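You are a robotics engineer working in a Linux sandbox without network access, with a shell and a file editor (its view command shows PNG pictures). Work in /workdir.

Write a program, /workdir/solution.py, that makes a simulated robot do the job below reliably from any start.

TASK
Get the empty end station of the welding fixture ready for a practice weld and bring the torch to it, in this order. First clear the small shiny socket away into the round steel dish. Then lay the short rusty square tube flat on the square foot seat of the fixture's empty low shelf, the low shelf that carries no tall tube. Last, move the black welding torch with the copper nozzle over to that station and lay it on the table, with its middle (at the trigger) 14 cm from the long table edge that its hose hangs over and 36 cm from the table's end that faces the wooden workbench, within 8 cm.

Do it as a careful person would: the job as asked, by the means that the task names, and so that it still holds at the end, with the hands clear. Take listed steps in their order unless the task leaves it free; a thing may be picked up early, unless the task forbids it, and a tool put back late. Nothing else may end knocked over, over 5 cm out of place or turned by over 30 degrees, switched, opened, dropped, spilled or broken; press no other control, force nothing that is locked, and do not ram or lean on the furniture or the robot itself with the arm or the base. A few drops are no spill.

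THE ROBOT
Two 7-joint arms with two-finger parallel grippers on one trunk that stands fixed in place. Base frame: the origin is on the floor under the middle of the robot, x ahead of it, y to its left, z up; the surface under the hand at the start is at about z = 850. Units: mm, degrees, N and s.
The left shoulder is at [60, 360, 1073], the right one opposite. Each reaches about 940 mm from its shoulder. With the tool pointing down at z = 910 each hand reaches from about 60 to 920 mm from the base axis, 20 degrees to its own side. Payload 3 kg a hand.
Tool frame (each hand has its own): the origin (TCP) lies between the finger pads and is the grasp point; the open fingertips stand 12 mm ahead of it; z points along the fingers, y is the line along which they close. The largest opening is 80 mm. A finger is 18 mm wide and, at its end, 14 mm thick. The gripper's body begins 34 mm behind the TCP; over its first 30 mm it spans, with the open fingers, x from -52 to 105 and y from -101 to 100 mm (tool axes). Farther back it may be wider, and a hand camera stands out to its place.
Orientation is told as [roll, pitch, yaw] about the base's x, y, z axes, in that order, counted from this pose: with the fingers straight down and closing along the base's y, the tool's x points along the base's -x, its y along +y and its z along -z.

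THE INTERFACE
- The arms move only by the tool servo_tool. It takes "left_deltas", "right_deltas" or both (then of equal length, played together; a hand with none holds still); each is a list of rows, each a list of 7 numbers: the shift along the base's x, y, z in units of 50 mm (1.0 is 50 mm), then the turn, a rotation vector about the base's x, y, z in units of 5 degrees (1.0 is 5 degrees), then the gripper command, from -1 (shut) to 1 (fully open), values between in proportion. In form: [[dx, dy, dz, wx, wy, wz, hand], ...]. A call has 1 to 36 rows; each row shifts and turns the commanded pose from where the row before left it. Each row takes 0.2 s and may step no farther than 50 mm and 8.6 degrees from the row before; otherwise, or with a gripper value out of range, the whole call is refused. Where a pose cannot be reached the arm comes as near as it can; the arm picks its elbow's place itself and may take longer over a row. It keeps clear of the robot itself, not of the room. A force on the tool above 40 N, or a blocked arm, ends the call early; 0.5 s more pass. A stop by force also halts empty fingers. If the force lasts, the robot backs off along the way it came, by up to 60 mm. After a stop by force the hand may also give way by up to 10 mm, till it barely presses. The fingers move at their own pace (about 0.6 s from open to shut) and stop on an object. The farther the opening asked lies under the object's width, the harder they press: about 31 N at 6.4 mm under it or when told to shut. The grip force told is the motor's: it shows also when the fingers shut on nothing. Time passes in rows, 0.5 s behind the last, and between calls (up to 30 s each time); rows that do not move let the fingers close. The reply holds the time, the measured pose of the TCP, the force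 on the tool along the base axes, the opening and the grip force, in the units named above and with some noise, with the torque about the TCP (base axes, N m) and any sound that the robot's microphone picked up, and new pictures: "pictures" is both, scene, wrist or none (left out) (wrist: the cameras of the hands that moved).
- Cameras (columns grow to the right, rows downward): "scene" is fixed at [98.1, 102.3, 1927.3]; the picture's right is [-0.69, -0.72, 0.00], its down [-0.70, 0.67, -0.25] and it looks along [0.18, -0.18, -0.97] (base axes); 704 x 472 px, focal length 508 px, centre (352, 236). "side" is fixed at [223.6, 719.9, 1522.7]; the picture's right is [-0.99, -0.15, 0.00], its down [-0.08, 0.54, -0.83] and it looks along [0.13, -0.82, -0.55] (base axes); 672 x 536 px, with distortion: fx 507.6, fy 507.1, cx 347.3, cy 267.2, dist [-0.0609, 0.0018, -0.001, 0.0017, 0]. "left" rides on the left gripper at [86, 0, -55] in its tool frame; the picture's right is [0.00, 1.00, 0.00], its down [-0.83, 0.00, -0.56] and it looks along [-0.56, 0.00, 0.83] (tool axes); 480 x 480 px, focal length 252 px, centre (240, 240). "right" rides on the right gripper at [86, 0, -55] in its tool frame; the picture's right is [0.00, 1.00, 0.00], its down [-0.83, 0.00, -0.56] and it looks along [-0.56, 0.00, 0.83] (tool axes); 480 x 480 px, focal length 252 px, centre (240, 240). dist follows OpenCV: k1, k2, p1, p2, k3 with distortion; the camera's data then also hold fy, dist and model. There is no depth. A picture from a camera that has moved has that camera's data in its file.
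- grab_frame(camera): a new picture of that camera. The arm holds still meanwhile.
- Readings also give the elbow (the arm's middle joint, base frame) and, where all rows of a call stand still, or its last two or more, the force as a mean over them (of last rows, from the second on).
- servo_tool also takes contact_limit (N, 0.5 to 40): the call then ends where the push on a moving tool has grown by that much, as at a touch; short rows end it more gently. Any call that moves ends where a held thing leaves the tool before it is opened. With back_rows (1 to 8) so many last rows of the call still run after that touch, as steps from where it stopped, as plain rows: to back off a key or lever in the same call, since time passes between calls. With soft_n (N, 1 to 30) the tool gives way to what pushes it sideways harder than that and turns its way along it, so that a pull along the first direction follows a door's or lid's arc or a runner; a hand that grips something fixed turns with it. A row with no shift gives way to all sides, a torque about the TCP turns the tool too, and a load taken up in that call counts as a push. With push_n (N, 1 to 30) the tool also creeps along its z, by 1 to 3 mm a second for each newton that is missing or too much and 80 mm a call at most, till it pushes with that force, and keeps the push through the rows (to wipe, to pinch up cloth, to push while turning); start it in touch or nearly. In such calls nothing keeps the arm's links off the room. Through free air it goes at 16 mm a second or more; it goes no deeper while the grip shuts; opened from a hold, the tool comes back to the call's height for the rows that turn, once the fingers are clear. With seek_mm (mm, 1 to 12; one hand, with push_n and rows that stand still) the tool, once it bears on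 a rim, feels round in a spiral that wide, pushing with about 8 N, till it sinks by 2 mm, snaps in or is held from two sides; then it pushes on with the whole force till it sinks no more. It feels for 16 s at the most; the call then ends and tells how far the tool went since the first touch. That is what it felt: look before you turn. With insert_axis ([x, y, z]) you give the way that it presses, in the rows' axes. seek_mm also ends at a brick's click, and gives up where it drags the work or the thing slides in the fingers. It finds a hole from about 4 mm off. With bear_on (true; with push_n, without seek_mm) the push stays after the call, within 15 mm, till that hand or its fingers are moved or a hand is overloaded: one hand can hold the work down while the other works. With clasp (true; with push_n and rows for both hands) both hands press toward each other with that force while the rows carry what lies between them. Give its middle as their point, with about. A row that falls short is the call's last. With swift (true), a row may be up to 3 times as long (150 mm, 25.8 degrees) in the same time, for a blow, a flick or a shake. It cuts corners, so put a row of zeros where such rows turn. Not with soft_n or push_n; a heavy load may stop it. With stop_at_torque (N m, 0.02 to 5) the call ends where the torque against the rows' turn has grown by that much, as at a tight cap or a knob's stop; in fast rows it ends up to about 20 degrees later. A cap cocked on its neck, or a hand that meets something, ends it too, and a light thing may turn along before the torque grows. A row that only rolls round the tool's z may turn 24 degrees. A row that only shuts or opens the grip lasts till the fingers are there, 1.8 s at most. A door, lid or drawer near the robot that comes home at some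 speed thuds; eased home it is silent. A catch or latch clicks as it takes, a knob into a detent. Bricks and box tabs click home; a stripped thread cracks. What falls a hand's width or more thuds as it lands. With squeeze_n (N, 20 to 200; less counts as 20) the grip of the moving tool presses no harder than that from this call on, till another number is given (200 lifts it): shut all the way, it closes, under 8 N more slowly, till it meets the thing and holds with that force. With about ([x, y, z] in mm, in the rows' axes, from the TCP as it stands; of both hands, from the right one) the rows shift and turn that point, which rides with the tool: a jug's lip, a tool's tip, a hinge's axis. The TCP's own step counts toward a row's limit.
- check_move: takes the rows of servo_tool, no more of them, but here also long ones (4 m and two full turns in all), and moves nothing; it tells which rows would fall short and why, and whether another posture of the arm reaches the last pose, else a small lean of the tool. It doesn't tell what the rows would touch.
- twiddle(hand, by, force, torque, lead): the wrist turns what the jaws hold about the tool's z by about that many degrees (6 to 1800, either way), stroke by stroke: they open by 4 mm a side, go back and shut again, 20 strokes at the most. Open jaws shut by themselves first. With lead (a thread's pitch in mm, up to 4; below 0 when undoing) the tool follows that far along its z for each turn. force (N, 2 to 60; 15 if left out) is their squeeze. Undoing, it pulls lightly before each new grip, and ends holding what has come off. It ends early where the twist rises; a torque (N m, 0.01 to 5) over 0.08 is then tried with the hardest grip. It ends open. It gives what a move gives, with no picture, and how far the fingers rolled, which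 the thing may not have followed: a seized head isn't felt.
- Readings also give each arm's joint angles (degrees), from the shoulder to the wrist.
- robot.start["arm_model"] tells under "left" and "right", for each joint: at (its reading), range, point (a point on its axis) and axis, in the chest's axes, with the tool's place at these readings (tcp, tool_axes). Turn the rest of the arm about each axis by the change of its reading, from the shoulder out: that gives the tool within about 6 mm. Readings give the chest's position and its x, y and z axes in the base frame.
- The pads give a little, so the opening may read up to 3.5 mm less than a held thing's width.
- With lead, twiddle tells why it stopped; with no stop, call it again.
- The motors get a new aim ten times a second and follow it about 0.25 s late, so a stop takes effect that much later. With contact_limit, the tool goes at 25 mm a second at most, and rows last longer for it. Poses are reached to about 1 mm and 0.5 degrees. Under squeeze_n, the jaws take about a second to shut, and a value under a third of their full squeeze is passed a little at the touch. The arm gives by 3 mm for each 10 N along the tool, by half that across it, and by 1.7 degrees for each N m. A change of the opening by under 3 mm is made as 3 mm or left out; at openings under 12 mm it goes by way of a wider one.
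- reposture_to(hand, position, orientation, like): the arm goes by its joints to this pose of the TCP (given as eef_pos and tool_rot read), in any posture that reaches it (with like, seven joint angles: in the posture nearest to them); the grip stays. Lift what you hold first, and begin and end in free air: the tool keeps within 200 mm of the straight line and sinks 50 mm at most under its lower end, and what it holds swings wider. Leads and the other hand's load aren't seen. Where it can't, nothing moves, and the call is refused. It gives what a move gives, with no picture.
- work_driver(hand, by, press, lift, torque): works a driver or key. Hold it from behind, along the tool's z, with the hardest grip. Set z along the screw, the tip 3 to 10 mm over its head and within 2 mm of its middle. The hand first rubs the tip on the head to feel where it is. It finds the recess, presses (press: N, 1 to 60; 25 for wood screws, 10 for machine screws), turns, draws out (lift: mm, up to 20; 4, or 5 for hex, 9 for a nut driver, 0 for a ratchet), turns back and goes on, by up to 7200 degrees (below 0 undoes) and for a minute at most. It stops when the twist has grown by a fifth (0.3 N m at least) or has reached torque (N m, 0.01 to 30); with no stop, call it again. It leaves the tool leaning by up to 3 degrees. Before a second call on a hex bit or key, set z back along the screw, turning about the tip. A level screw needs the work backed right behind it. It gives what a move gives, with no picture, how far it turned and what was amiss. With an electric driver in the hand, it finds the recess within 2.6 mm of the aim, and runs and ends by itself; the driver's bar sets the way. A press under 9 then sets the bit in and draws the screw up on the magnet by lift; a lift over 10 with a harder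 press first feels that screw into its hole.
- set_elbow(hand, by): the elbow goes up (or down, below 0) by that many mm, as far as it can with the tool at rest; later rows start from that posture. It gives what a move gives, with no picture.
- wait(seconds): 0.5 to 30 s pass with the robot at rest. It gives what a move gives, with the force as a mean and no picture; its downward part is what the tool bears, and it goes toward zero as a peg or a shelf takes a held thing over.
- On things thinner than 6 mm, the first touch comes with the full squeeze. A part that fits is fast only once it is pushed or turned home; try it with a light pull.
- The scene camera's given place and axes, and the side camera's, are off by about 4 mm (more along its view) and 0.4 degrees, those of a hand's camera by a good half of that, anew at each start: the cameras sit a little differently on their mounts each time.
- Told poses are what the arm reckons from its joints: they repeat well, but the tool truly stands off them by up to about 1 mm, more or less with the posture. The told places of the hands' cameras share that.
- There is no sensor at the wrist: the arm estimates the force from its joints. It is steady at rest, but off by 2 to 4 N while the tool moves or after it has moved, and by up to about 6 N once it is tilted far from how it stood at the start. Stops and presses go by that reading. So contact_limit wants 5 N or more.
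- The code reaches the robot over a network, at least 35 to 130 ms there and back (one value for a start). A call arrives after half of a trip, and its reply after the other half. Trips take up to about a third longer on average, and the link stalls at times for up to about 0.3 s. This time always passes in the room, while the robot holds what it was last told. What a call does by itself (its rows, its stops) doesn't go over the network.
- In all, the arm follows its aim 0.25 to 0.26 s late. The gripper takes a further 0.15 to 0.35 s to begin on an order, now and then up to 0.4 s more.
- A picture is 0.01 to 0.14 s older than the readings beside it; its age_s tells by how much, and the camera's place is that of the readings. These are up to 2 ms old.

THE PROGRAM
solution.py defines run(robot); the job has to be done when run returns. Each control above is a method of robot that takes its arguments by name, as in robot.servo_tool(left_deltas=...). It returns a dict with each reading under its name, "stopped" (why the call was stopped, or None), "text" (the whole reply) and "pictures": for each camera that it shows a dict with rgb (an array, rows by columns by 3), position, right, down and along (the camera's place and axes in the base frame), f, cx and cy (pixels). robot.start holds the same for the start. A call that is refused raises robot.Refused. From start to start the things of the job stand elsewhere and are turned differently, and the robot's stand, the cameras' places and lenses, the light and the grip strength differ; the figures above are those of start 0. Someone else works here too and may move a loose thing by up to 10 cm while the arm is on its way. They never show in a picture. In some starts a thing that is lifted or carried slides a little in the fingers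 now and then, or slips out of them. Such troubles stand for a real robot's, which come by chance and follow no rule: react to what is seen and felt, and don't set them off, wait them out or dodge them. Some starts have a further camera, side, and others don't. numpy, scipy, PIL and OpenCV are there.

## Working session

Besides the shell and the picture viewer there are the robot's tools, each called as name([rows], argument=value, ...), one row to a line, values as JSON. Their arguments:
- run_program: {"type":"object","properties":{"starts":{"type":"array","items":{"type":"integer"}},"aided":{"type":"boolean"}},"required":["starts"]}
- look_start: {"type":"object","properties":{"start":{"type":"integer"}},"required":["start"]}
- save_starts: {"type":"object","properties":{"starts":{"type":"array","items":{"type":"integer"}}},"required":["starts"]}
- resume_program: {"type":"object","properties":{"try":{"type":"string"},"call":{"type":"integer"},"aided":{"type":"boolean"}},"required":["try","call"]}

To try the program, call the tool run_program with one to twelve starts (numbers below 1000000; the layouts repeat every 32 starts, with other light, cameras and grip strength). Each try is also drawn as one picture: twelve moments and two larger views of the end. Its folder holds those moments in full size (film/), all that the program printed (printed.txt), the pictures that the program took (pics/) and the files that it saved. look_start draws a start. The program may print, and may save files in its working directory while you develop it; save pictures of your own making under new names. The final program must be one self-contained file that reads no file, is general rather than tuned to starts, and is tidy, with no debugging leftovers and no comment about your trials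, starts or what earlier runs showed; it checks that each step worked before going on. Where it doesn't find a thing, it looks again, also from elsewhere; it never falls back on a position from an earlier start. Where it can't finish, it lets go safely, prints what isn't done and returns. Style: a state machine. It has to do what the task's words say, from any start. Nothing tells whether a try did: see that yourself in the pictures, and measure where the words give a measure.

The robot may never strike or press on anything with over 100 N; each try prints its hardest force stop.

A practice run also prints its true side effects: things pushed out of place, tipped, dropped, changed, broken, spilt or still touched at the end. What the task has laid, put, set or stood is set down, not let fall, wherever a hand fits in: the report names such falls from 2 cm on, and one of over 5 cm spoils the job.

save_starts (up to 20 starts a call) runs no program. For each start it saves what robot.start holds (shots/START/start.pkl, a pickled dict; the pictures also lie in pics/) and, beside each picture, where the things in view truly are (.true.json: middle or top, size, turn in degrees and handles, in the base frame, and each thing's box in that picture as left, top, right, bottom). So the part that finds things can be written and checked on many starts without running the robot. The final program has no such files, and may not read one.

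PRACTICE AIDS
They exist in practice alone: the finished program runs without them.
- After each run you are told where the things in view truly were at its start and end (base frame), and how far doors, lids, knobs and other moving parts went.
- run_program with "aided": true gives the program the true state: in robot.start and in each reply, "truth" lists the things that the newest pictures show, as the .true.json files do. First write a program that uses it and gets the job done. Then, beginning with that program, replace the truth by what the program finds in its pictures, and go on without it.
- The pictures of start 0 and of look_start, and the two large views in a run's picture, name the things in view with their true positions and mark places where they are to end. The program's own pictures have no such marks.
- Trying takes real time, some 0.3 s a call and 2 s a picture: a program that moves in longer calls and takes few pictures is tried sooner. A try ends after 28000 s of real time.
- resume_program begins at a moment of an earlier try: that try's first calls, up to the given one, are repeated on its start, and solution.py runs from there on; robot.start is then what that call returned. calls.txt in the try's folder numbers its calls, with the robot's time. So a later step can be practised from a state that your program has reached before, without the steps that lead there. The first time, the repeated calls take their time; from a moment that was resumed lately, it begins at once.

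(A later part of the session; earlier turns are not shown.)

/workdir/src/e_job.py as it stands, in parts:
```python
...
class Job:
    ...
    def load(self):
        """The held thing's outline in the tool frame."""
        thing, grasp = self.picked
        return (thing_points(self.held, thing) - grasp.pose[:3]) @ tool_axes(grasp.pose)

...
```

run_program(starts=[130,142,144,145,149,150,151,153,154,155,156,157])

```text
start 130: the program ran to its end; ended at 377 s after 231 calls; force stops 0; side effects: none; picture: runs/016_start130/film.png
truly, at the start (base frame, mm): socket middle [382.0, -33.0, 864.0], turned 160.0 degrees; steel parts dish middle [453.0, -233.0, 871.0], turned 164.0 degrees; rusty tube end middle [452.0, -38.0, 863.0], turned -161.0 degrees; left foot seat top [696.0, -68.0, 1045.0], turned 90.0 degrees; welding torch middle [413.0, 204.0, 868.0], turned 90.0 degrees; welding table rear corner top [435.0, -90.0, 850.0], turned 90.0 degrees; left clamp lever middle [721.0, -247.0, 1381.0], turned to -0.0 degrees (shut 0.0, open 58.0); middle clamp bar middle [736.0, 212.0, 1182.0], turned to 0.0 degrees (shut -1.0, open 82.0); mitred upright middle [696.0, 469.0, 1299.0], turned -90.0 degrees; welding fixture middle [713.0, 202.0, 1156.0], turned 90.0 degrees; middle clamp lever middle [872.0, 212.0, 1168.0], turned to -0.0 degrees (shut 0.0, open 58.0); foot plate middle [691.0, 476.0, 1048.0], turned 90.0 degrees; gas nozzle middle [571.0, 114.0, 872.0], turned 90.0 degrees; torch trigger middle [380.0, 221.0, 867.0], slid to -0.0 (shut 0.0, open 5.0); knurled table bolt middle [675.0, 325.0, 862.0], turned 90.0 degrees
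truly, at the end (base frame, mm): socket middle [453.0, -235.0, 878.0], turned 160.0 degrees; steel parts dish middle [453.0, -233.0, 871.0], turned 164.0 degrees; rusty tube end middle [698.0, -67.0, 1058.0], turned 0.0 degrees; left foot seat top [696.0, -68.0, 1045.0], turned 90.0 degrees; welding torch middle [441.0, 55.0, 868.0], turned 73.0 degrees; welding table rear corner top [435.0, -90.0, 850.0], turned 90.0 degrees; torch trigger middle [414.0, 80.0, 868.0], slid to -0.0 (shut 0.0, open 5.0); gas nozzle middle [567.0, -76.0, 868.0], turned 73.0 degrees; knurled table bolt middle [675.0, 25.0, 862.0], turned 90.0 degrees; welding fixture middle [713.0, 202.0, 1156.0], turned 90.0 degrees; middle clamp bar middle [736.0, 212.0, 1182.0], turned to -0.0 degrees (shut -1.0, open 82.0); mitred upright middle [696.0, 469.0, 1299.0], turned -90.0 degrees; knurled table bolt middle [775.0, -25.0, 862.0], turned 90.0 degrees; left clamp lever middle [721.0, -247.0, 1381.0], turned to 0.0 degrees (shut 0.0, open 58.0)
truly, parts that move: left clamp lever turns from 0 (shut) to 58 (open) degrees: -0 at the start, -0 to -0 on the way, 0 at the end; middle clamp bar turns from -1 (shut) to 82 (open) degrees: 0 at the start, 0 to 0 on the way, -0 at the end; middle clamp lever turns from 0 (shut) to 58 (open) degrees: -0 at the start, -0 to -0 on the way, -0 at the end; torch trigger slides from 0 (shut) to 5 (open) mm: -0 at the start, -0 to -0 on the way, -0 at the end
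pick_tube: the tube is no longer where it was
Done.

start 142: the program ran to its end; ended at 274 s after 166 calls; force stops 0; side effects: none; picture: runs/016_start142/film.png
truly, at the start (base frame, mm): socket middle [377.0, -106.0, 864.0], turned 119.0 degrees; steel parts dish middle [502.0, -284.0, 871.0], turned -18.0 degrees; rusty tube end middle [466.0, -114.0, 863.0], turned -146.0 degrees; left foot seat top [746.0, -118.0, 1045.0], turned 90.0 degrees; welding torch middle [463.0, 154.0, 868.0], turned 90.0 degrees; welding table rear corner top [485.0, -140.0, 850.0], turned 90.0 degrees; middle clamp bar middle [786.0, 162.0, 1182.0], turned to 0.0 degrees (shut -1.0, open 82.0); left clamp lever middle [771.0, -296.0, 1381.0], turned to -0.0 degrees (shut 0.0, open 58.0); welding fixture middle [763.0, 152.0, 1156.0], turned 90.0 degrees; left push clamp lever middle [779.0, -186.0, 1336.0], turned to 98.0 degrees (shut 0.0, open 98.0); left clamp bar middle [787.0, -162.0, 1381.0], turned to 0.0 degrees (shut -1.0, open 82.0); torch trigger middle [430.0, 171.0, 867.0], slid to -0.0 (shut 0.0, open 5.0); mitred upright middle [746.0, 419.0, 1299.0], turned -90.0 degrees; gas nozzle middle [621.0, 65.0, 872.0], turned 90.0 degrees
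truly, at the end (base frame, mm): socket middle [502.0, -284.0, 878.0], turned 120.0 degrees; steel parts dish middle [502.0, -284.0, 871.0], turned -18.0 degrees; rusty tube end middle [747.0, -118.0, 1058.0], turned 0.0 degrees; left foot seat top [746.0, -118.0, 1045.0], turned 90.0 degrees; welding torch middle [491.0, 6.0, 868.0], turned 74.0 degrees; welding table rear corner top [485.0, -140.0, 850.0], turned 90.0 degrees; torch trigger middle [463.0, 31.0, 868.0], slid to -0.0 (shut 0.0, open 5.0); gas nozzle middle [617.0, -124.0, 868.0], turned 74.0 degrees; knurled table bolt middle [725.0, -25.0, 862.0], turned 90.0 degrees; welding fixture middle [763.0, 152.0, 1156.0], turned 90.0 degrees; left push clamp lever middle [779.0, -186.0, 1336.0], turned to 98.0 degrees (shut 0.0, open 98.0); middle clamp bar middle [786.0, 162.0, 1182.0], turned to -0.0 degrees (shut -1.0, open 82.0); left clamp bar middle [787.0, -162.0, 1381.0], turned to -0.0 degrees (shut -1.0, open 82.0); knurled table bolt middle [825.0, -75.0, 862.0], turned 90.0 degrees; left clamp lever middle [771.0, -296.0, 1381.0], turned to 0.0 degrees (shut 0.0, open 58.0)
truly, parts that move: middle clamp bar turns from -1 (shut) to 82 (open) degrees: 0 at the start, 0 to 0 on the way, -0 at the end; left clamp lever turns from 0 (shut) to 58 (open) degrees: -0 at the start, -0 to -0 on the way, 0 at the end; left push clamp lever turns from 0 (shut) to 98 (open) degrees: 98 at the start, 98 to 98 on the way, 98 at the end; left clamp bar turns from -1 (shut) to 82 (open) degrees: 0 at the start, 0 to 0 on the way, -0 at the end; torch trigger slides from 0 (shut) to 5 (open) mm: -0 at the start, -0 to -0 on the way, -0 at the end; middle clamp lever turns from 0 (shut) to 58 (open) degrees: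 -0 at the start, -0 to -0 on the way, -0 at the end
Done.

start 144: the program ran to its end; ended at 272 s after 165 calls; force stops 0; side effects: none; picture: runs/016_start144/film.png
truly, at the start (base frame, mm): socket middle [494.0, -331.0, 864.0], turned 176.0 degrees; steel parts dish middle [351.0, -345.0, 871.0], turned -134.0 degrees; rusty tube end middle [307.0, -175.0, 863.0], turned 32.0 degrees; left foot seat top [646.0, -218.0, 1045.0], turned 90.0 degrees; welding torch middle [353.0, 34.0, 868.0], turned 79.0 degrees; welding table rear corner top [385.0, -240.0, 850.0], turned 90.0 degrees; middle clamp bar middle [686.0, 62.0, 1182.0], turned to 0.0 degrees (shut -1.0, open 82.0); left clamp lever middle [672.0, -396.0, 1381.0], turned to -0.0 degrees (shut 0.0, open 58.0); left push clamp lever middle [679.0, -286.0, 1336.0], turned to 98.0 degrees (shut 0.0, open 98.0); welding fixture middle [663.0, 52.0, 1156.0], turned 90.0 degrees; left clamp bar middle [687.0, -262.0, 1381.0], turned to 0.0 degrees (shut -1.0, open 82.0); mitred upright middle [646.0, 319.0, 1299.0], turned -90.0 degrees; middle clamp lever middle [822.0, 62.0, 1168.0], turned to -0.0 degrees (shut 0.0, open 58.0); right clamp bar middle [687.0, 360.0, 1387.0], turned to 0.0 degrees (shut -1.0, open 82.0); foot plate middle [641.0, 326.0, 1048.0], turned 90.0 degrees; gas nozzle middle [491.0, -83.0, 872.0], turned 79.0 degrees
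truly, at the end (base frame, mm): socket middle [347.0, -345.0, 878.0], turned 162.0 degrees; steel parts dish middle [351.0, -345.0, 871.0], turned -134.0 degrees; rusty tube end middle [647.0, -217.0, 1058.0], turned -180.0 degrees; left foot seat top [646.0, -218.0, 1045.0], turned 90.0 degrees; welding torch middle [392.0, -95.0, 868.0], turned 74.0 degrees; welding table rear corner top [385.0, -240.0, 850.0], turned 90.0 degrees; torch trigger middle [364.0, -69.0, 868.0], slid to -0.0 (shut 0.0, open 5.0); gas nozzle middle [518.0, -225.0, 868.0], turned 74.0 degrees; knurled table bolt middle [625.0, -125.0, 862.0], turned 90.0 degrees; welding fixture middle [663.0, 52.0, 1156.0], turned 90.0 degrees; left push clamp lever middle [679.0, -286.0, 1336.0], turned to 98.0 degrees (shut 0.0, open 98.0); middle clamp bar middle [686.0, 62.0, 1182.0], turned to -0.0 degrees (shut -1.0, open 82.0); left clamp bar middle [687.0, -262.0, 1381.0], turned to -0.0 degrees (shut -1.0, open 82.0); knurled table bolt middle [725.0, -175.0, 862.0], turned 90.0 degrees; mitred upright middle [646.0, 319.0, 1299.0], turned -90.0 degrees; right clamp bar middle [687.0, 360.0, 1387.0], turned to 0.0 degrees (shut -1.0, open 82.0)
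truly, parts that move: middle clamp bar turns from -1 (shut) to 82 (open) degrees: 0 at the start, 0 to 0 on the way, -0 at the end; left clamp lever turns from 0 (shut) to 58 (open) degrees: -0 at the start, -0 to -0 on the way, 0 at the end; left push clamp lever turns from 0 (shut) to 98 (open) degrees: 98 at the start, 98 to 98 on the way, 98 at the end; left clamp bar turns from -1 (shut) to 82 (open) degrees: 0 at the start, 0 to 0 on the way, -0 at the end; middle clamp lever turns from 0 (shut) to 58 (open) degrees: -0 at the start, -0 to -0 on the way, -0 at the end; right clamp bar turns from -1 (shut) to 82 (open) degrees: 0 at the start, 0 to 0 on the way, 0 at the end; torch trigger slides from 0 (shut) to 5 (open) mm: -0 at the start, -0 to -0 on the way, -0 at the end
Done.

start 145: the program ran to its end; ended at 271 s after 166 calls; force stops 0; side effects: none; picture: runs/016_start145/film.png
truly, at the start (base frame, mm): socket middle [386.0, 68.0, 864.0], turned -26.0 degrees; steel parts dish middle [411.0, -242.0, 871.0], turned 174.0 degrees; rusty tube end middle [466.0, 8.0, 863.0], turned 83.0 degrees; left foot seat top [696.0, -68.0, 1045.0], turned 90.0 degrees; welding torch middle [413.0, 204.0, 868.0], turned 90.0 degrees; welding table rear corner top [435.0, -90.0, 850.0], turned 90.0 degrees; left push clamp lever middle [729.0, -136.0, 1336.0], turned to 98.0 degrees (shut 0.0, open 98.0); left clamp bar middle [737.0, -112.0, 1381.0], turned to 0.0 degrees (shut -1.0, open 82.0); middle clamp bar middle [736.0, 212.0, 1182.0], turned to 0.0 degrees (shut -1.0, open 82.0); mitred upright middle [696.0, 469.0, 1299.0], turned -90.0 degrees; welding fixture middle [713.0, 202.0, 1156.0], turned 90.0 degrees; foot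 plate middle [691.0, 476.0, 1048.0], turned 90.0 degrees; middle clamp lever middle [872.0, 212.0, 1168.0], turned to -0.0 degrees (shut 0.0, open 58.0)
truly, at the end (base frame, mm): socket middle [411.0, -242.0, 878.0], turned -26.0 degrees; steel parts dish middle [411.0, -242.0, 871.0], turned 174.0 degrees; rusty tube end middle [698.0, -67.0, 1058.0], turned -180.0 degrees; left foot seat top [696.0, -68.0, 1045.0], turned 90.0 degrees; welding torch middle [442.0, 57.0, 868.0], turned 74.0 degrees; welding table rear corner top [435.0, -90.0, 850.0], turned 90.0 degrees; torch trigger middle [414.0, 82.0, 868.0], slid to -0.0 (shut 0.0, open 5.0); gas nozzle middle [568.0, -74.0, 868.0], turned 74.0 degrees; knurled table bolt middle [675.0, 25.0, 862.0], turned 90.0 degrees; welding fixture middle [713.0, 202.0, 1156.0], turned 90.0 degrees; left push clamp lever middle [729.0, -136.0, 1336.0], turned to 98.0 degrees (shut 0.0, open 98.0); middle clamp bar middle [736.0, 212.0, 1182.0], turned to -0.0 degrees (shut -1.0, open 82.0); mitred upright middle [696.0, 469.0, 1299.0], turned -90.0 degrees; left clamp bar middle [737.0, -112.0, 1381.0], turned to -0.0 degrees (shut -1.0, open 82.0); knurled table bolt middle [775.0, -25.0, 862.0], turned 90.0 degrees
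truly, parts that move: left push clamp lever turns from 0 (shut) to 98 (open) degrees: 98 at the start, 98 to 98 on the way, 98 at the end; left clamp bar turns from -1 (shut) to 82 (open) degrees: 0 at the start, 0 to 0 on the way, -0 at the end; middle clamp bar turns from -1 (shut) to 82 (open) degrees: 0 at the start, 0 to 0 on the way, -0 at the end; middle clamp lever turns from 0 (shut) to 58 (open) degrees: -0 at the start, -0 to -0 on the way, -0 at the end; torch trigger slides from 0 (shut) to 5 (open) mm: -0 at the start, -0 to -0 on the way, -0 at the end
Done.

start 149: the program ran to its end; ended at 296 s after 172 calls; force stops 0; side effects: none; picture: runs/016_start149/film.png
truly, at the start (base frame, mm): socket middle [324.0, -323.0, 864.0], turned -7.0 degrees; steel parts dish middle [449.0, -377.0, 871.0], turned -167.0 degrees; rusty tube end middle [393.0, -191.0, 863.0], turned -150.0 degrees; left foot seat top [696.0, -218.0, 1045.0], turned 90.0 degrees; welding torch middle [413.0, 54.0, 868.0], turned 90.0 degrees; welding table rear corner top [435.0, -240.0, 850.0], turned 90.0 degrees; middle clamp bar middle [736.0, 62.0, 1182.0], turned to 0.0 degrees (shut -1.0, open 82.0); left clamp lever middle [721.0, -397.0, 1381.0], turned to -0.0 degrees (shut 0.0, open 58.0); left clamp bar middle [737.0, -262.0, 1381.0], turned to 0.0 degrees (shut -1.0, open 82.0); welding fixture middle [713.0, 52.0, 1156.0], turned 90.0 degrees; mitred upright middle [696.0, 319.0, 1299.0], turned -90.0 degrees
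truly, at the end (base frame, mm): socket middle [450.0, -378.0, 878.0], turned -9.0 degrees; steel parts dish middle [449.0, -377.0, 871.0], turned -167.0 degrees; rusty tube end middle [698.0, -218.0, 1058.0], turned 0.0 degrees; left foot seat top [696.0, -218.0, 1045.0], turned 90.0 degrees; welding torch middle [454.0, -87.0, 868.0], turned 73.0 degrees; welding table rear corner top [435.0, -240.0, 850.0], turned 90.0 degrees; torch trigger middle [427.0, -62.0, 868.0], slid to -0.0 (shut 0.0, open 5.0); gas nozzle middle [578.0, -220.0, 868.0], turned 73.0 degrees; knurled table bolt middle [675.0, -125.0, 862.0], turned 90.0 degrees; welding fixture middle [713.0, 52.0, 1156.0], turned 90.0 degrees; middle clamp bar middle [736.0, 62.0, 1182.0], turned to -0.0 degrees (shut -1.0, open 82.0); left clamp bar middle [737.0, -262.0, 1381.0], turned to -0.0 degrees (shut -1.0, open 82.0); knurled table bolt middle [775.0, -175.0, 862.0], turned 90.0 degrees; right push clamp plunger middle [689.0, 356.0, 1335.0], slid to -0.0 (shut -1.0, open 14.0); left clamp lever middle [721.0, -397.0, 1381.0], turned to 0.0 degrees (shut 0.0, open 58.0)
truly, parts that move: middle clamp bar turns from -1 (shut) to 82 (open) degrees: 0 at the start, 0 to 0 on the way, -0 at the end; left clamp lever turns from 0 (shut) to 58 (open) degrees: -0 at the start, -0 to -0 on the way, 0 at the end; left clamp bar turns from -1 (shut) to 82 (open) degrees: 0 at the start, 0 to 0 on the way, -0 at the end; right push clamp plunger slides from -1 (shut) to 14 (open) mm: -0 at the start, -0 to -0 on the way, -0 at the end; torch trigger slides from 0 (shut) to 5 (open) mm: -0 at the start, -0 to -0 on the way, -0 at the end; middle clamp lever turns from 0 (shut) to 58 (open) degrees: -0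 at the start, -0 to -0 on the way, -0 at the end
Done.

start 150: the program ran to its end; ended at 319 s after 192 calls; force stops 0; side effects: none; picture: runs/016_start150/film.png
truly, at the start (base frame, mm): socket middle [335.0, -220.0, 864.0], turned -160.0 degrees; steel parts dish middle [399.0, -344.0, 871.0], turned -14.0 degrees; rusty tube end middle [288.0, -127.0, 863.0], turned -113.0 degrees; left foot seat top [646.0, -218.0, 1045.0], turned 90.0 degrees; welding torch middle [353.0, 34.0, 868.0], turned 79.0 degrees; welding table rear corner top [385.0, -240.0, 850.0], turned 90.0 degrees; left push clamp plunger middle [639.0, -270.0, 1336.0], slid to 12.1 (shut -1.0, open 14.0); left clamp lever middle [672.0, -396.0, 1381.0], turned to -0.0 degrees (shut 0.0, open 58.0); left push clamp lever middle [679.0, -286.0, 1336.0], turned to 98.0 degrees (shut 0.0, open 98.0); left clamp bar middle [687.0, -262.0, 1381.0], turned to 0.0 degrees (shut -1.0, open 82.0); middle clamp bar middle [686.0, 62.0, 1182.0], turned to 0.0 degrees (shut -1.0, open 82.0); welding fixture middle [663.0, 52.0, 1156.0], turned 90.0 degrees; mitred upright middle [646.0, 319.0, 1299.0], turned -90.0 degrees; middle clamp lever middle [822.0, 62.0, 1168.0], turned to -0.0 degrees (shut 0.0, open 58.0)
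truly, at the end (base frame, mm): socket middle [399.0, -344.0, 878.0], turned -160.0 degrees; steel parts dish middle [399.0, -344.0, 871.0], turned -14.0 degrees; rusty tube end middle [647.0, -216.0, 1058.0], turned 1.0 degrees; left foot seat top [646.0, -218.0, 1045.0], turned 90.0 degrees; welding torch middle [399.0, -91.0, 868.0], turned 71.0 degrees; welding table rear corner top [385.0, -240.0, 850.0], turned 90.0 degrees; torch trigger middle [373.0, -64.0, 868.0], slid to -0.0 (shut 0.0, open 5.0); gas nozzle middle [518.0, -228.0, 868.0], turned 71.0 degrees; knurled table bolt middle [625.0, -125.0, 862.0], turned 90.0 degrees; left push clamp plunger middle [639.0, -270.0, 1336.0], slid to 12.1 (shut -1.0, open 14.0); welding fixture middle [663.0, 52.0, 1156.0], turned 90.0 degrees; left push clamp lever middle [679.0, -286.0, 1336.0], turned to 98.0 degrees (shut 0.0, open 98.0); middle clamp bar middle [686.0, 62.0, 1182.0], turned to -0.0 degrees (shut -1.0, open 82.0); left clamp bar middle [687.0, -262.0, 1381.0], turned to -0.0 degrees (shut -1.0, open 82.0); knurled table bolt middle [725.0, -175.0, 862.0], turned 90.0 degrees; mitred upright middle [646.0, 319.0, 1299.0], turned -90.0 degrees
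truly, parts that move: left push clamp plunger slides from -1 (shut) to 14 (open) mm: 12.1 at the start, 12.1 to 12.1 on the way, 12.1 at the end; left clamp lever turns from 0 (shut) to 58 (open) degrees: -0 at the start, -0 to -0 on the way, 0 at the end; left push clamp lever turns from 0 (shut) to 98 (open) degrees: 98 at the start, 98 to 98 on the way, 98 at the end; left clamp bar turns from -1 (shut) to 82 (open) degrees: 0 at the start, 0 to 0 on the way, -0 at the end; middle clamp bar turns from -1 (shut) to 82 (open) degrees: 0 at the start, 0 to 0 on the way, -0 at the end; middle clamp lever turns from 0 (shut) to 58 (open) degrees: -0 at the start, -0 to -0 on the way, -0 at the end; torch trigger slides from 0 (shut) to 5 (open) mm: -0 at the start, -0 to -0 on the way, -0 at the end
pick_tube: the tube is no longer where it was
Done.

start 151: the program ran to its end; ended at 304 s after 194 calls; force stops 0; side effects: none; picture: runs/016_start151/film.png
truly, at the start (base frame, mm): socket middle [304.0, -192.0, 864.0], turned -126.0 degrees; steel parts dish middle [343.0, -314.0, 871.0], turned -94.0 degrees; rusty tube end middle [286.0, -106.0, 863.0], turned 155.0 degrees; left foot seat top [646.0, -218.0, 1045.0], turned 90.0 degrees; welding torch middle [353.0, 34.0, 868.0], turned 79.0 degrees; welding table rear corner top [385.0, -240.0, 850.0], turned 90.0 degrees; middle clamp bar middle [686.0, 62.0, 1182.0], turned to 0.0 degrees (shut -1.0, open 82.0); left push clamp plunger middle [639.0, -270.0, 1336.0], slid to 12.1 (shut -1.0, open 14.0); mitred upright middle [646.0, 319.0, 1299.0], turned -90.0 degrees; left push clamp lever middle [679.0, -286.0, 1336.0], turned to 98.0 degrees (shut 0.0, open 98.0);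 welding fixture middle [663.0, 52.0, 1156.0], turned 90.0 degrees; left clamp bar middle [687.0, -262.0, 1381.0], turned to 0.0 degrees (shut -1.0, open 82.0); middle clamp lever middle [822.0, 62.0, 1168.0], turned to -0.0 degrees (shut 0.0, open 58.0); foot plate middle [641.0, 326.0, 1048.0], turned 90.0 degrees
truly, at the end (base frame, mm): socket middle [336.0, -313.0, 878.0], turned -173.0 degrees; steel parts dish middle [343.0, -314.0, 871.0], turned -94.0 degrees; rusty tube end middle [647.0, -217.0, 1058.0], turned 0.0 degrees; left foot seat top [646.0, -218.0, 1045.0], turned 90.0 degrees; welding torch middle [390.0, -97.0, 868.0], turned 73.0 degrees; welding table rear corner top [385.0, -240.0, 850.0], turned 90.0 degrees; torch trigger middle [363.0, -71.0, 868.0], slid to -0.0 (shut 0.0, open 5.0); gas nozzle middle [516.0, -228.0, 868.0], turned 73.0 degrees; knurled table bolt middle [625.0, -125.0, 862.0], turned 90.0 degrees; left push clamp plunger middle [639.0, -270.0, 1336.0], slid to 12.1 (shut -1.0, open 14.0); welding fixture middle [663.0, 52.0, 1156.0], turned 90.0 degrees; left push clamp lever middle [679.0, -286.0, 1336.0], turned to 98.0 degrees (shut 0.0, open 98.0); middle clamp bar middle [686.0, 62.0, 1182.0], turned to -0.0 degrees (shut -1.0, open 82.0); left clamp bar middle [687.0, -262.0, 1381.0], turned to -0.0 degrees (shut -1.0, open 82.0); knurled table bolt middle [725.0, -175.0, 862.0], turned 90.0 degrees; mitred upright middle [646.0, 319.0, 1299.0], turned -90.0 degrees
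truly, parts that move: middle clamp bar turns from -1 (shut) to 82 (open) degrees: 0 at the start, 0 to 0 on the way, -0 at the end; left push clamp plunger slides from -1 (shut) to 14 (open) mm: 12.1 at the start, 12.1 to 12.1 on the way, 12.1 at the end; left push clamp lever turns from 0 (shut) to 98 (open) degrees: 98 at the start, 98 to 98 on the way, 98 at the end; left clamp bar turns from -1 (shut) to 82 (open) degrees: 0 at the start, 0 to 0 on the way, -0 at the end; middle clamp lever turns from 0 (shut) to 58 (open) degrees: -0 at the start, -0 to -0 on the way, -0 at the end; torch trigger slides from 0 (shut) to 5 (open) mm: -0 at the start, -0 to -0 on the way, -0 at the end
pick_socket: the socket is no longer where it was
Done.

start 153: the program ran to its end; ended at 300 s after 195 calls; force stops 0; side effects: none; picture: runs/016_start153/film.png
truly, at the start (base frame, mm): socket middle [382.0, -192.0, 864.0], turned -142.0 degrees; steel parts dish middle [520.0, -264.0, 871.0], turned 88.0 degrees; rusty tube end middle [479.0, -23.0, 863.0], turned 62.0 degrees; left foot seat top [746.0, -118.0, 1045.0], turned 90.0 degrees; welding torch middle [463.0, 154.0, 868.0], turned 90.0 degrees; welding table rear corner top [485.0, -140.0, 850.0], turned 90.0 degrees; middle clamp bar middle [786.0, 162.0, 1182.0], turned to 0.0 degrees (shut -1.0, open 82.0); welding fixture middle [763.0, 152.0, 1156.0], turned 90.0 degrees; left clamp bar middle [787.0, -162.0, 1381.0], turned to 0.0 degrees (shut -1.0, open 82.0); mitred upright middle [746.0, 419.0, 1299.0], turned -90.0 degrees; middle clamp lever middle [922.0, 162.0, 1168.0], turned to -0.0 degrees (shut 0.0, open 58.0); gas nozzle middle [621.0, 64.0, 872.0], turned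 90.0 degrees; torch trigger middle [430.0, 171.0, 867.0], slid to -0.0 (shut 0.0, open 5.0); foot plate middle [741.0, 426.0, 1048.0], turned 90.0 degrees
truly, at the end (base frame, mm): socket middle [519.0, -264.0, 878.0], turned -138.0 degrees; steel parts dish middle [520.0, -264.0, 871.0], turned 88.0 degrees; rusty tube end middle [747.0, -116.0, 1058.0], turned -180.0 degrees; left foot seat top [746.0, -118.0, 1045.0], turned 90.0 degrees; welding torch middle [489.0, 6.0, 868.0], turned 74.0 degrees; welding table rear corner top [485.0, -140.0, 850.0], turned 90.0 degrees; torch trigger middle [462.0, 32.0, 868.0], slid to -0.0 (shut 0.0, open 5.0); gas nozzle middle [616.0, -123.0, 868.0], turned 74.0 degrees; knurled table bolt middle [725.0, -25.0, 862.0], turned 90.0 degrees; welding fixture middle [763.0, 152.0, 1156.0], turned 90.0 degrees; middle clamp bar middle [786.0, 162.0, 1182.0], turned to -0.0 degrees (shut -1.0, open 82.0); left clamp bar middle [787.0, -162.0, 1381.0], turned to -0.0 degrees (shut -1.0, open 82.0); knurled table bolt middle [825.0, -75.0, 862.0], turned 90.0 degrees
truly, parts that move: middle clamp bar turns from -1 (shut) to 82 (open) degrees: 0 at the start, 0 to 0 on the way, -0 at the end; left clamp bar turns from -1 (shut) to 82 (open) degrees: 0 at the start, 0 to 0 on the way, -0 at the end; middle clamp lever turns from 0 (shut) to 58 (open) degrees: -0 at the start, -0 to -0 on the way, -0 at the end; torch trigger slides from 0 (shut) to 5 (open) mm: -0 at the start, -0 to -0 on the way, -0 at the end
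pick_socket: the socket is no longer where it was
Done.

start 154: the program ran to its end; ended at 338 s after 211 calls; force stops 0; side effects: none; picture: runs/016_start154/film.png
truly, at the start (base frame, mm): socket middle [510.0, -297.0, 864.0], turned 139.0 degrees; steel parts dish middle [387.0, -303.0, 871.0], turned 67.0 degrees; rusty tube end middle [460.0, -133.0, 863.0], turned -18.0 degrees; left foot seat top [696.0, -218.0, 1045.0], turned 90.0 degrees; welding torch middle [413.0, 54.0, 868.0], turned 90.0 degrees; welding table rear corner top [435.0, -240.0, 850.0], turned 90.0 degrees; left clamp lever middle [721.0, -397.0, 1381.0], turned to -0.0 degrees (shut 0.0, open 58.0); middle clamp bar middle [736.0, 62.0, 1182.0], turned to 0.0 degrees (shut -1.0, open 82.0); left clamp bar middle [737.0, -262.0, 1381.0], turned to 0.0 degrees (shut -1.0, open 82.0); mitred upright middle [696.0, 319.0, 1299.0], turned -90.0 degrees; welding fixture middle [713.0, 52.0, 1156.0], turned 90.0 degrees; middle clamp lever middle [872.0, 62.0, 1168.0], turned to -0.0 degrees (shut 0.0, open 58.0); right clamp bar middle [737.0, 360.0, 1387.0], turned to 0.0 degrees (shut -1.0, open 82.0); foot plate middle [691.0, 326.0, 1048.0], turned 90.0 degrees; gas nozzle middle [571.0, -36.0, 872.0], turned 90.0 degrees
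truly, at the end (base frame, mm): socket middle [394.0, -206.0, 878.0], turned 137.0 degrees; steel parts dish middle [395.0, -207.0, 871.0], turned 66.0 degrees; rusty tube end middle [698.0, -218.0, 1058.0], turned 180.0 degrees; left foot seat top [696.0, -218.0, 1045.0], turned 90.0 degrees; welding torch middle [440.0, -49.0, 868.0], turned 73.0 degrees; welding table rear corner top [435.0, -240.0, 850.0], turned 90.0 degrees; gas nozzle middle [566.0, -180.0, 868.0], turned 73.0 degrees; torch trigger middle [413.0, -24.0, 868.0], slid to -0.0 (shut 0.0, open 5.0); knurled table bolt middle [675.0, -125.0, 862.0], turned 90.0 degrees; welding fixture middle [713.0, 52.0, 1156.0], turned 90.0 degrees; middle clamp bar middle [736.0, 62.0, 1182.0], turned to -0.0 degrees (shut -1.0, open 82.0); left clamp bar middle [737.0, -262.0, 1381.0], turned to -0.0 degrees (shut -1.0, open 82.0); knurled table bolt middle [775.0, -175.0, 862.0], turned 90.0 degrees; left clamp lever middle [721.0, -397.0, 1381.0], turned to 0.0 degrees (shut 0.0, open 58.0)
truly, parts that move: left clamp lever turns from 0 (shut) to 58 (open) degrees: -0 at the start, -0 to -0 on the way, 0 at the end; middle clamp bar turns from -1 (shut) to 82 (open) degrees: 0 at the start, 0 to 0 on the way, -0 at the end; left clamp bar turns from -1 (shut) to 82 (open) degrees: 0 at the start, 0 to 0 on the way, -0 at the end; middle clamp lever turns from 0 (shut) to 58 (open) degrees: -0 at the start, -0 to -0 on the way, -0 at the end; right clamp bar turns from -1 (shut) to 82 (open) degrees: 0 at the start, 0 to 0 on the way, 0 at the end; torch trigger slides from 0 (shut) to 5 (open) mm: -0 at the start, -0 to -0 on the way, -0 at the end
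Done.

start 155: the program ran to its end; ended at 286 s after 170 calls; force stops 0; side effects: none; picture: runs/016_start155/film.png
truly, at the start (base frame, mm): socket middle [418.0, -169.0, 864.0], turned -23.0 degrees; steel parts dish middle [474.0, -283.0, 871.0], turned 85.0 degrees; rusty tube end middle [412.0, -96.0, 863.0], turned 94.0 degrees; left foot seat top [696.0, -168.0, 1045.0], turned 90.0 degrees; welding torch middle [413.0, 104.0, 868.0], turned 90.0 degrees; welding table rear corner top [435.0, -190.0, 850.0], turned 90.0 degrees; middle clamp bar middle [736.0, 112.0, 1182.0], turned to 0.0 degrees (shut -1.0, open 82.0); left clamp lever middle [722.0, -346.0, 1381.0], turned to -0.0 degrees (shut 0.0, open 58.0); left push clamp lever middle [729.0, -236.0, 1336.0], turned to 98.0 degrees (shut 0.0, open 98.0); welding fixture middle [713.0, 102.0, 1156.0], turned 90.0 degrees; left clamp bar middle [737.0, -212.0, 1381.0], turned to 0.0 degrees (shut -1.0, open 82.0); mitred upright middle [696.0, 369.0, 1299.0], turned -90.0 degrees; middle clamp lever middle [872.0, 112.0, 1168.0], turned to -0.0 degrees (shut 0.0, open 58.0); gas nozzle middle [571.0, 15.0, 872.0], turned 90.0 degrees
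truly, at the end (base frame, mm): socket middle [473.0, -283.0, 878.0], turned -52.0 degrees; steel parts dish middle [474.0, -283.0, 871.0], turned 85.0 degrees; rusty tube end middle [696.0, -167.0, 1058.0], turned 0.0 degrees; left foot seat top [696.0, -168.0, 1045.0], turned 90.0 degrees; welding torch middle [441.0, -44.0, 868.0], turned 73.0 degrees; welding table rear corner top [435.0, -190.0, 850.0], turned 90.0 degrees; torch trigger middle [414.0, -19.0, 868.0], slid to -0.0 (shut 0.0, open 5.0); gas nozzle middle [566.0, -175.0, 868.0], turned 73.0 degrees; knurled table bolt middle [675.0, -75.0, 862.0], turned 90.0 degrees; welding fixture middle [713.0, 102.0, 1156.0], turned 90.0 degrees; left push clamp lever middle [729.0, -236.0, 1336.0], turned to 98.0 degrees (shut 0.0, open 98.0); middle clamp bar middle [736.0, 112.0, 1182.0], turned to -0.0 degrees (shut -1.0, open 82.0); left clamp bar middle [737.0, -212.0, 1381.0], turned to -0.0 degrees (shut -1.0, open 82.0); knurled table bolt middle [775.0, -125.0, 862.0], turned 90.0 degrees; mitred upright middle [696.0, 369.0, 1299.0], turned -90.0 degrees; left clamp lever middle [722.0, -346.0, 1381.0], turned to 0.0 degrees (shut 0.0, open 58.0)
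truly, parts that move: middle clamp bar turns from -1 (shut) to 82 (open) degrees: 0 at the start, 0 to 0 on the way, -0 at the end; left clamp lever turns from 0 (shut) to 58 (open) degrees: -0 at the start, -0 to -0 on the way, 0 at the end; left push clamp lever turns from 0 (shut) to 98 (open) degrees: 98 at the start, 98 to 98 on the way, 98 at the end; left clamp bar turns from -1 (shut) to 82 (open) degrees: 0 at the start, 0 to 0 on the way, -0 at the end; middle clamp lever turns from 0 (shut) to 58 (open) degrees: -0 at the start, -0 to -0 on the way, -0 at the end; torch trigger slides from 0 (shut) to 5 (open) mm: -0 at the start, -0 to -0 on the way, -0 at the end
Done.

start 156: the program ran to its end; ended at 364 s after 224 calls; force stops 0; side effects: none; picture: runs/016_start156/film.png
truly, at the start (base frame, mm): socket middle [510.0, -102.0, 864.0], turned -73.0 degrees; steel parts dish middle [374.0, -185.0, 871.0], turned 1.0 degrees; rusty tube end middle [355.0, 20.0, 863.0], turned 27.0 degrees; left foot seat top [696.0, -68.0, 1045.0], turned 90.0 degrees; welding torch middle [413.0, 204.0, 868.0], turned 90.0 degrees; welding table rear corner top [435.0, -90.0, 850.0], turned 90.0 degrees; middle clamp bar middle [736.0, 212.0, 1182.0], turned to 0.0 degrees (shut -1.0, open 82.0); left push clamp lever middle [729.0, -136.0, 1336.0], turned to 98.0 degrees (shut 0.0, open 98.0); left clamp lever middle [721.0, -247.0, 1381.0], turned to -0.0 degrees (shut 0.0, open 58.0); welding fixture middle [713.0, 202.0, 1156.0], turned 90.0 degrees; left clamp bar middle [737.0, -112.0, 1381.0], turned to 0.0 degrees (shut -1.0, open 82.0); mitred upright middle [696.0, 469.0, 1299.0], turned -90.0 degrees; foot plate middle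 [691.0, 476.0, 1048.0], turned 90.0 degrees; torch trigger middle [380.0, 221.0, 867.0], slid to -0.0 (shut 0.0, open 5.0); gas nozzle middle [571.0, 114.0, 872.0], turned 90.0 degrees; middle clamp lever middle [872.0, 212.0, 1168.0], turned to -0.0 degrees (shut 0.0, open 58.0)
truly, at the end (base frame, mm): socket middle [380.0, -188.0, 878.0], turned -88.0 degrees; steel parts dish middle [374.0, -185.0, 871.0], turned 1.0 degrees; rusty tube end middle [697.0, -67.0, 1058.0], turned -180.0 degrees; left foot seat top [696.0, -68.0, 1045.0], turned 90.0 degrees; welding torch middle [440.0, 55.0, 868.0], turned 73.0 degrees; welding table rear corner top [435.0, -90.0, 850.0], turned 90.0 degrees; torch trigger middle [413.0, 81.0, 868.0], slid to -0.0 (shut 0.0, open 5.0); gas nozzle middle [565.0, -76.0, 868.0], turned 73.0 degrees; knurled table bolt middle [675.0, 25.0, 862.0], turned 90.0 degrees; welding fixture middle [713.0, 202.0, 1156.0], turned 90.0 degrees; left push clamp lever middle [729.0, -136.0, 1336.0], turned to 98.0 degrees (shut 0.0, open 98.0); middle clamp bar middle [736.0, 212.0, 1182.0], turned to -0.0 degrees (shut -1.0, open 82.0); mitred upright middle [696.0, 469.0, 1299.0], turned -90.0 degrees; right push clamp lever middle [703.0, 586.0, 1335.0], turned to 0.0 degrees (shut 0.0, open 98.0); left clamp bar middle [737.0, -112.0, 1381.0], turned to -0.0 degrees (shut -1.0, open 82.0); knurled table bolt middle [775.0, -25.0, 862.0], turned 90.0 degrees
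truly, parts that move: middle clamp bar turns from -1 (shut) to 82 (open) degrees: 0 at the start, 0 to 0 on the way, -0 at the end; left push clamp lever turns from 0 (shut) to 98 (open) degrees: 98 at the start, 98 to 98 on the way, 98 at the end; left clamp lever turns from 0 (shut) to 58 (open) degrees: -0 at the start, -0 to -0 on the way, 0 at the end; left clamp bar turns from -1 (shut) to 82 (open) degrees: 0 at the start, 0 to 0 on the way, -0 at the end; torch trigger slides from 0 (shut) to 5 (open) mm: -0 at the start, -0 to -0 on the way, -0 at the end; middle clamp lever turns from 0 (shut) to 58 (open) degrees: -0 at the start, -0 to -0 on the way, -0 at the end; right push clamp lever turns from 0 (shut) to 98 (open) degrees: 0 at the start, 0 to 0 on the way, 0 at the end; right clamp lever turns from 0 (shut) to 58 (open) degrees: -0 at the start, -0 to -0 on the way, -0 at the end
pick_socket: the socket is no longer where it was
pick_socket: the socket is no longer where it was
Done.

start 157: the program ran to its end; ended at 287 s after 169 calls; force stops 0; side effects: none; picture: runs/016_start157/film.png
truly, at the start (base frame, mm): socket middle [314.0, -49.0, 864.0], turned 118.0 degrees; steel parts dish middle [352.0, -313.0, 871.0], turned 176.0 degrees; rusty tube end middle [368.0, -107.0, 863.0], turned 73.0 degrees; left foot seat top [646.0, -168.0, 1045.0], turned 90.0 degrees; welding torch middle [346.0, 78.0, 868.0], turned 75.0 degrees; welding table rear corner top [385.0, -190.0, 850.0], turned 90.0 degrees; left push clamp plunger middle [639.0, -220.0, 1336.0], slid to 12.1 (shut -1.0, open 14.0); middle clamp bar middle [686.0, 112.0, 1182.0], turned to 0.0 degrees (shut -1.0, open 82.0); left push clamp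 lever middle [679.0, -236.0, 1336.0], turned to 98.0 degrees (shut 0.0, open 98.0); left clamp bar middle [687.0, -212.0, 1381.0], turned to 0.0 degrees (shut -1.0, open 82.0); welding fixture middle [663.0, 102.0, 1156.0], turned 90.0 degrees; mitred upright middle [646.0, 369.0, 1299.0], turned -90.0 degrees; middle clamp lever middle [822.0, 112.0, 1168.0], turned to -0.0 degrees (shut 0.0, open 58.0); foot plate middle [641.0, 376.0, 1048.0], turned 90.0 degrees; gas nozzle middle [476.0, -49.0, 872.0], turned 75.0 degrees; torch trigger middle [318.0, 102.0, 867.0], slid to -0.0 (shut 0.0, open 5.0)
truly, at the end (base frame, mm): socket middle [349.0, -314.0, 878.0], turned 120.0 degrees; steel parts dish middle [352.0, -313.0, 871.0], turned 176.0 degrees; rusty tube end middle [648.0, -167.0, 1058.0], turned 180.0 degrees; left foot seat top [646.0, -168.0, 1045.0], turned 90.0 degrees; welding torch middle [403.0, -38.0, 868.0], turned 73.0 degrees; welding table rear corner top [385.0, -190.0, 850.0], turned 90.0 degrees; torch trigger middle [376.0, -12.0, 868.0], slid to -0.0 (shut 0.0, open 5.0); gas nozzle middle [527.0, -170.0, 868.0], turned 73.0 degrees; knurled table bolt middle [625.0, -75.0, 862.0], turned 90.0 degrees; left push clamp plunger middle [639.0, -220.0, 1336.0], slid to 12.1 (shut -1.0, open 14.0); welding fixture middle [663.0, 102.0, 1156.0], turned 90.0 degrees; left push clamp lever middle [679.0, -236.0, 1336.0], turned to 98.0 degrees (shut 0.0, open 98.0); middle clamp bar middle [686.0, 112.0, 1182.0], turned to -0.0 degrees (shut -1.0, open 82.0); mitred upright middle [646.0, 369.0, 1299.0], turned -90.0 degrees; left clamp bar middle [687.0, -212.0, 1381.0], turned to -0.0 degrees (shut -1.0, open 82.0); knurled table bolt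 middle [725.0, -125.0, 862.0], turned 90.0 degrees
truly, parts that move: left push clamp plunger slides from -1 (shut) to 14 (open) mm: 12.1 at the start, 12.1 to 12.1 on the way, 12.1 at the end; middle clamp bar turns from -1 (shut) to 82 (open) degrees: 0 at the start, 0 to 0 on the way, -0 at the end; left push clamp lever turns from 0 (shut) to 98 (open) degrees: 98 at the start, 98 to 98 on the way, 98 at the end; left clamp bar turns from -1 (shut) to 82 (open) degrees: 0 at the start, 0 to 0 on the way, -0 at the end; middle clamp lever turns from 0 (shut) to 58 (open) degrees: -0 at the start, -0 to -0 on the way, -0 at the end; torch trigger slides from 0 (shut) to 5 (open) mm: -0 at the start, -0 to -0 on the way, -0 at the end
Done.
```

View /workdir/runs/016_start154/film.png

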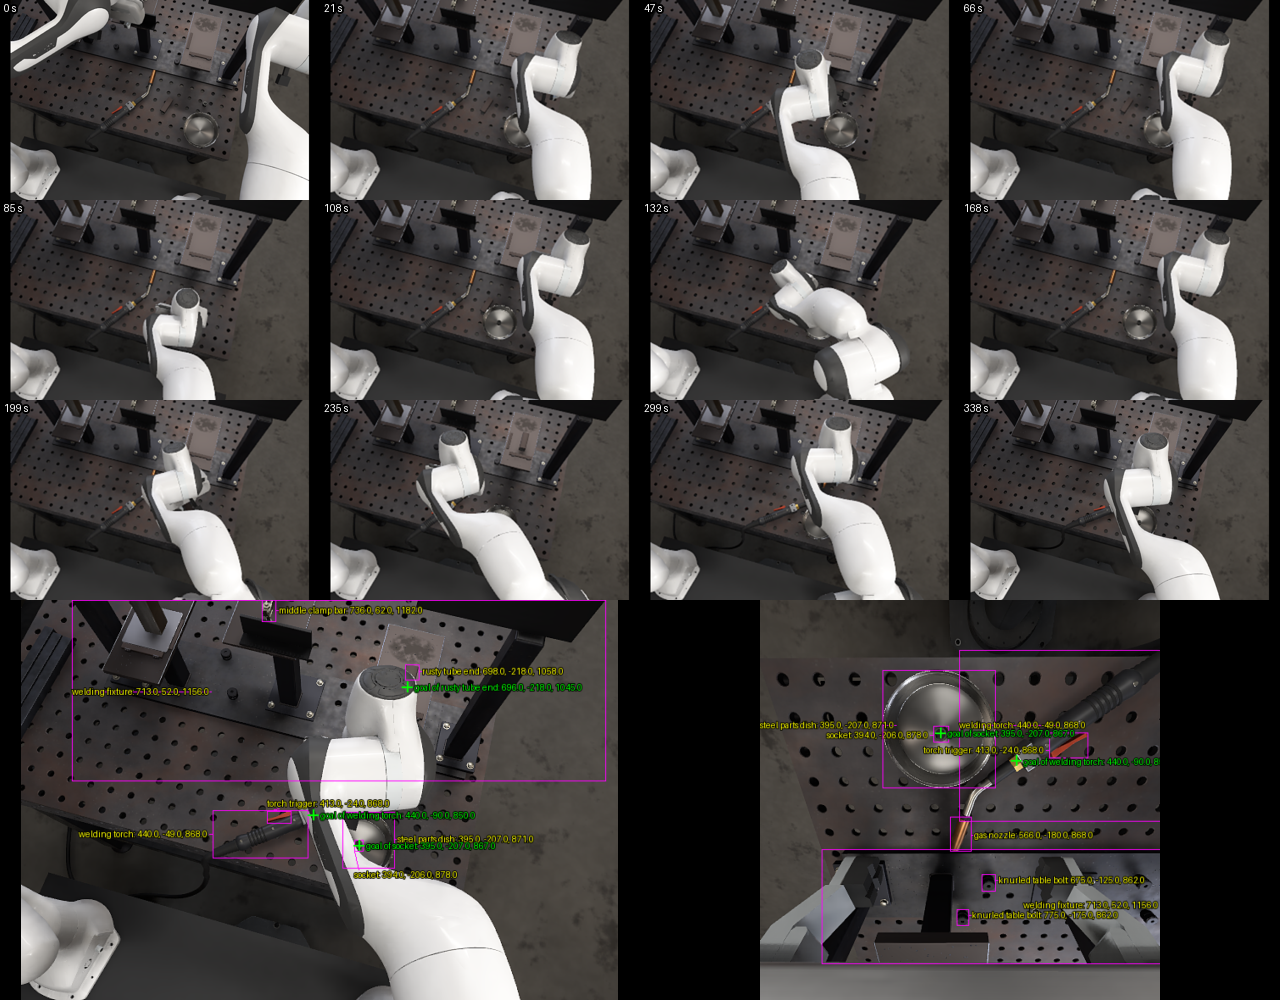

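```bash
cd /workdir && ls runs/016_start156 runs/016_start156/pics | head -100; sed -n 1,30p runs/016_start156/calls.txt | cut -c1-200
```

```text
runs/016_start156:
calls.txt
film
film.png
pics
printed.txt
solution.py

runs/016_start156/pics:
000_left.json
000_left.png
000_right.json
000_right.png
000_scene.json
000_scene.png
000_side.json
000_side.png
006_right.json
006_right.png
009_right.json
009_right.png
011_right.json
011_right.png
014_right.json
014_right.png
016_right.json
016_right.png
019_right.json
019_right.png
021_right.json
021_right.png
024_right.json
024_right.png
026_right.json
026_right.png
028_right.json
028_right.png
036_right.json
036_right.png
039_right.json
039_right.png
041_right.json
041_right.png
043_right.json
043_right.png
046_right.json
046_right.png
048_right.json
048_right.png
053_right.json
053_right.png
055_right.json
055_right.png
059_right.json
059_right.png
070_right.json
070_right.png
073_right.json
073_right.png
075_right.json
075_right.png
078_right.json
078_right.png
080_right.json
080_right.png
082_right.json
082_right.png
087_right.json
087_right.png
090_right.json
090_right.png
092_right.json
092_right.png
104_right.json
104_right.png
107_right.json
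107_right.png
109_right.json
109_right.png
111_right.json
111_right.png
113_right.json
113_right.png
116_right.json
116_right.png
121_right.json
121_right.png
123_right.json
123_right.png
126_right.json
126_right.png
137_right.json
137_right.png
148_right.json
148_right.png
150_right.json
150_right.png
152_right.json
152_right.png
155_right.json
1 2.5 s servo_tool
2 5.9 s servo_tool
3 8.1 s servo_tool
4 9.9 s servo_tool
5 10.0 s grab_frame
6 11.8 s servo_tool
7 12.0 s grab_frame
8 14.8 s servo_tool
9 14.9 s grab_frame
10 17.4 s servo_tool
11 17.5 s grab_frame
12 19.8 s servo_tool
13 19.9 s grab_frame
14 22.4 s servo_tool
15 22.5 s grab_frame
16 27.1 s servo_tool
17 27.2 s grab_frame
18 32.1 s servo_tool
19 32.2 s grab_frame
20 34.2 s servo_tool
21 34.4 s grab_frame
22 36.0 s servo_tool
23 36.1 s grab_frame
24 39.5 s servo_tool
25 40.9 s servo_tool
26 41.8 s set_elbow
27 46.5 s servo_tool
28 51.1 s servo_tool
29 51.2 s grab_frame
30 53.5 s servo_tool
```

```bash
cd /workdir && cat > sheet.py <<'EOF'
import sys,glob,json,cv2,numpy as np
d,lo,hi,out=sys.argv[1],int(sys.argv[2]),int(sys.argv[3]),sys.argv[4]
ims=[]
for f in sorted(glob.glob(d+'/pics/*_right.png')):
    n=int(f.split('/')[-1][:3])
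    if lo<=n<=hi:
        im=cv2.imread(f); j=json.load(open(f[:-3]+'json'))
        im=np.uint8(255*(im/255.)**0.7)
        cv2.putText(im,f"{n} {np.round(j['position']).astype(int).tolist()}",(5,22),0,0.7,(0,255,255),2)
        ims.append(cv2.resize(im,(360,360),interpolation=cv2.INTER_AREA))
while len(ims)%4: ims.append(np.zeros_like(ims[0]))
cv2.imwrite(out,np.vstack([np.hstack(ims[i:i+4]) for i in range(0,len(ims),4)]))
EOF
python3 sheet.py runs/016_start156 53 126 v/s156.png; python3 sheet.py runs/016_start154 46 84 v/s154.png
```

```text
(no output)
```

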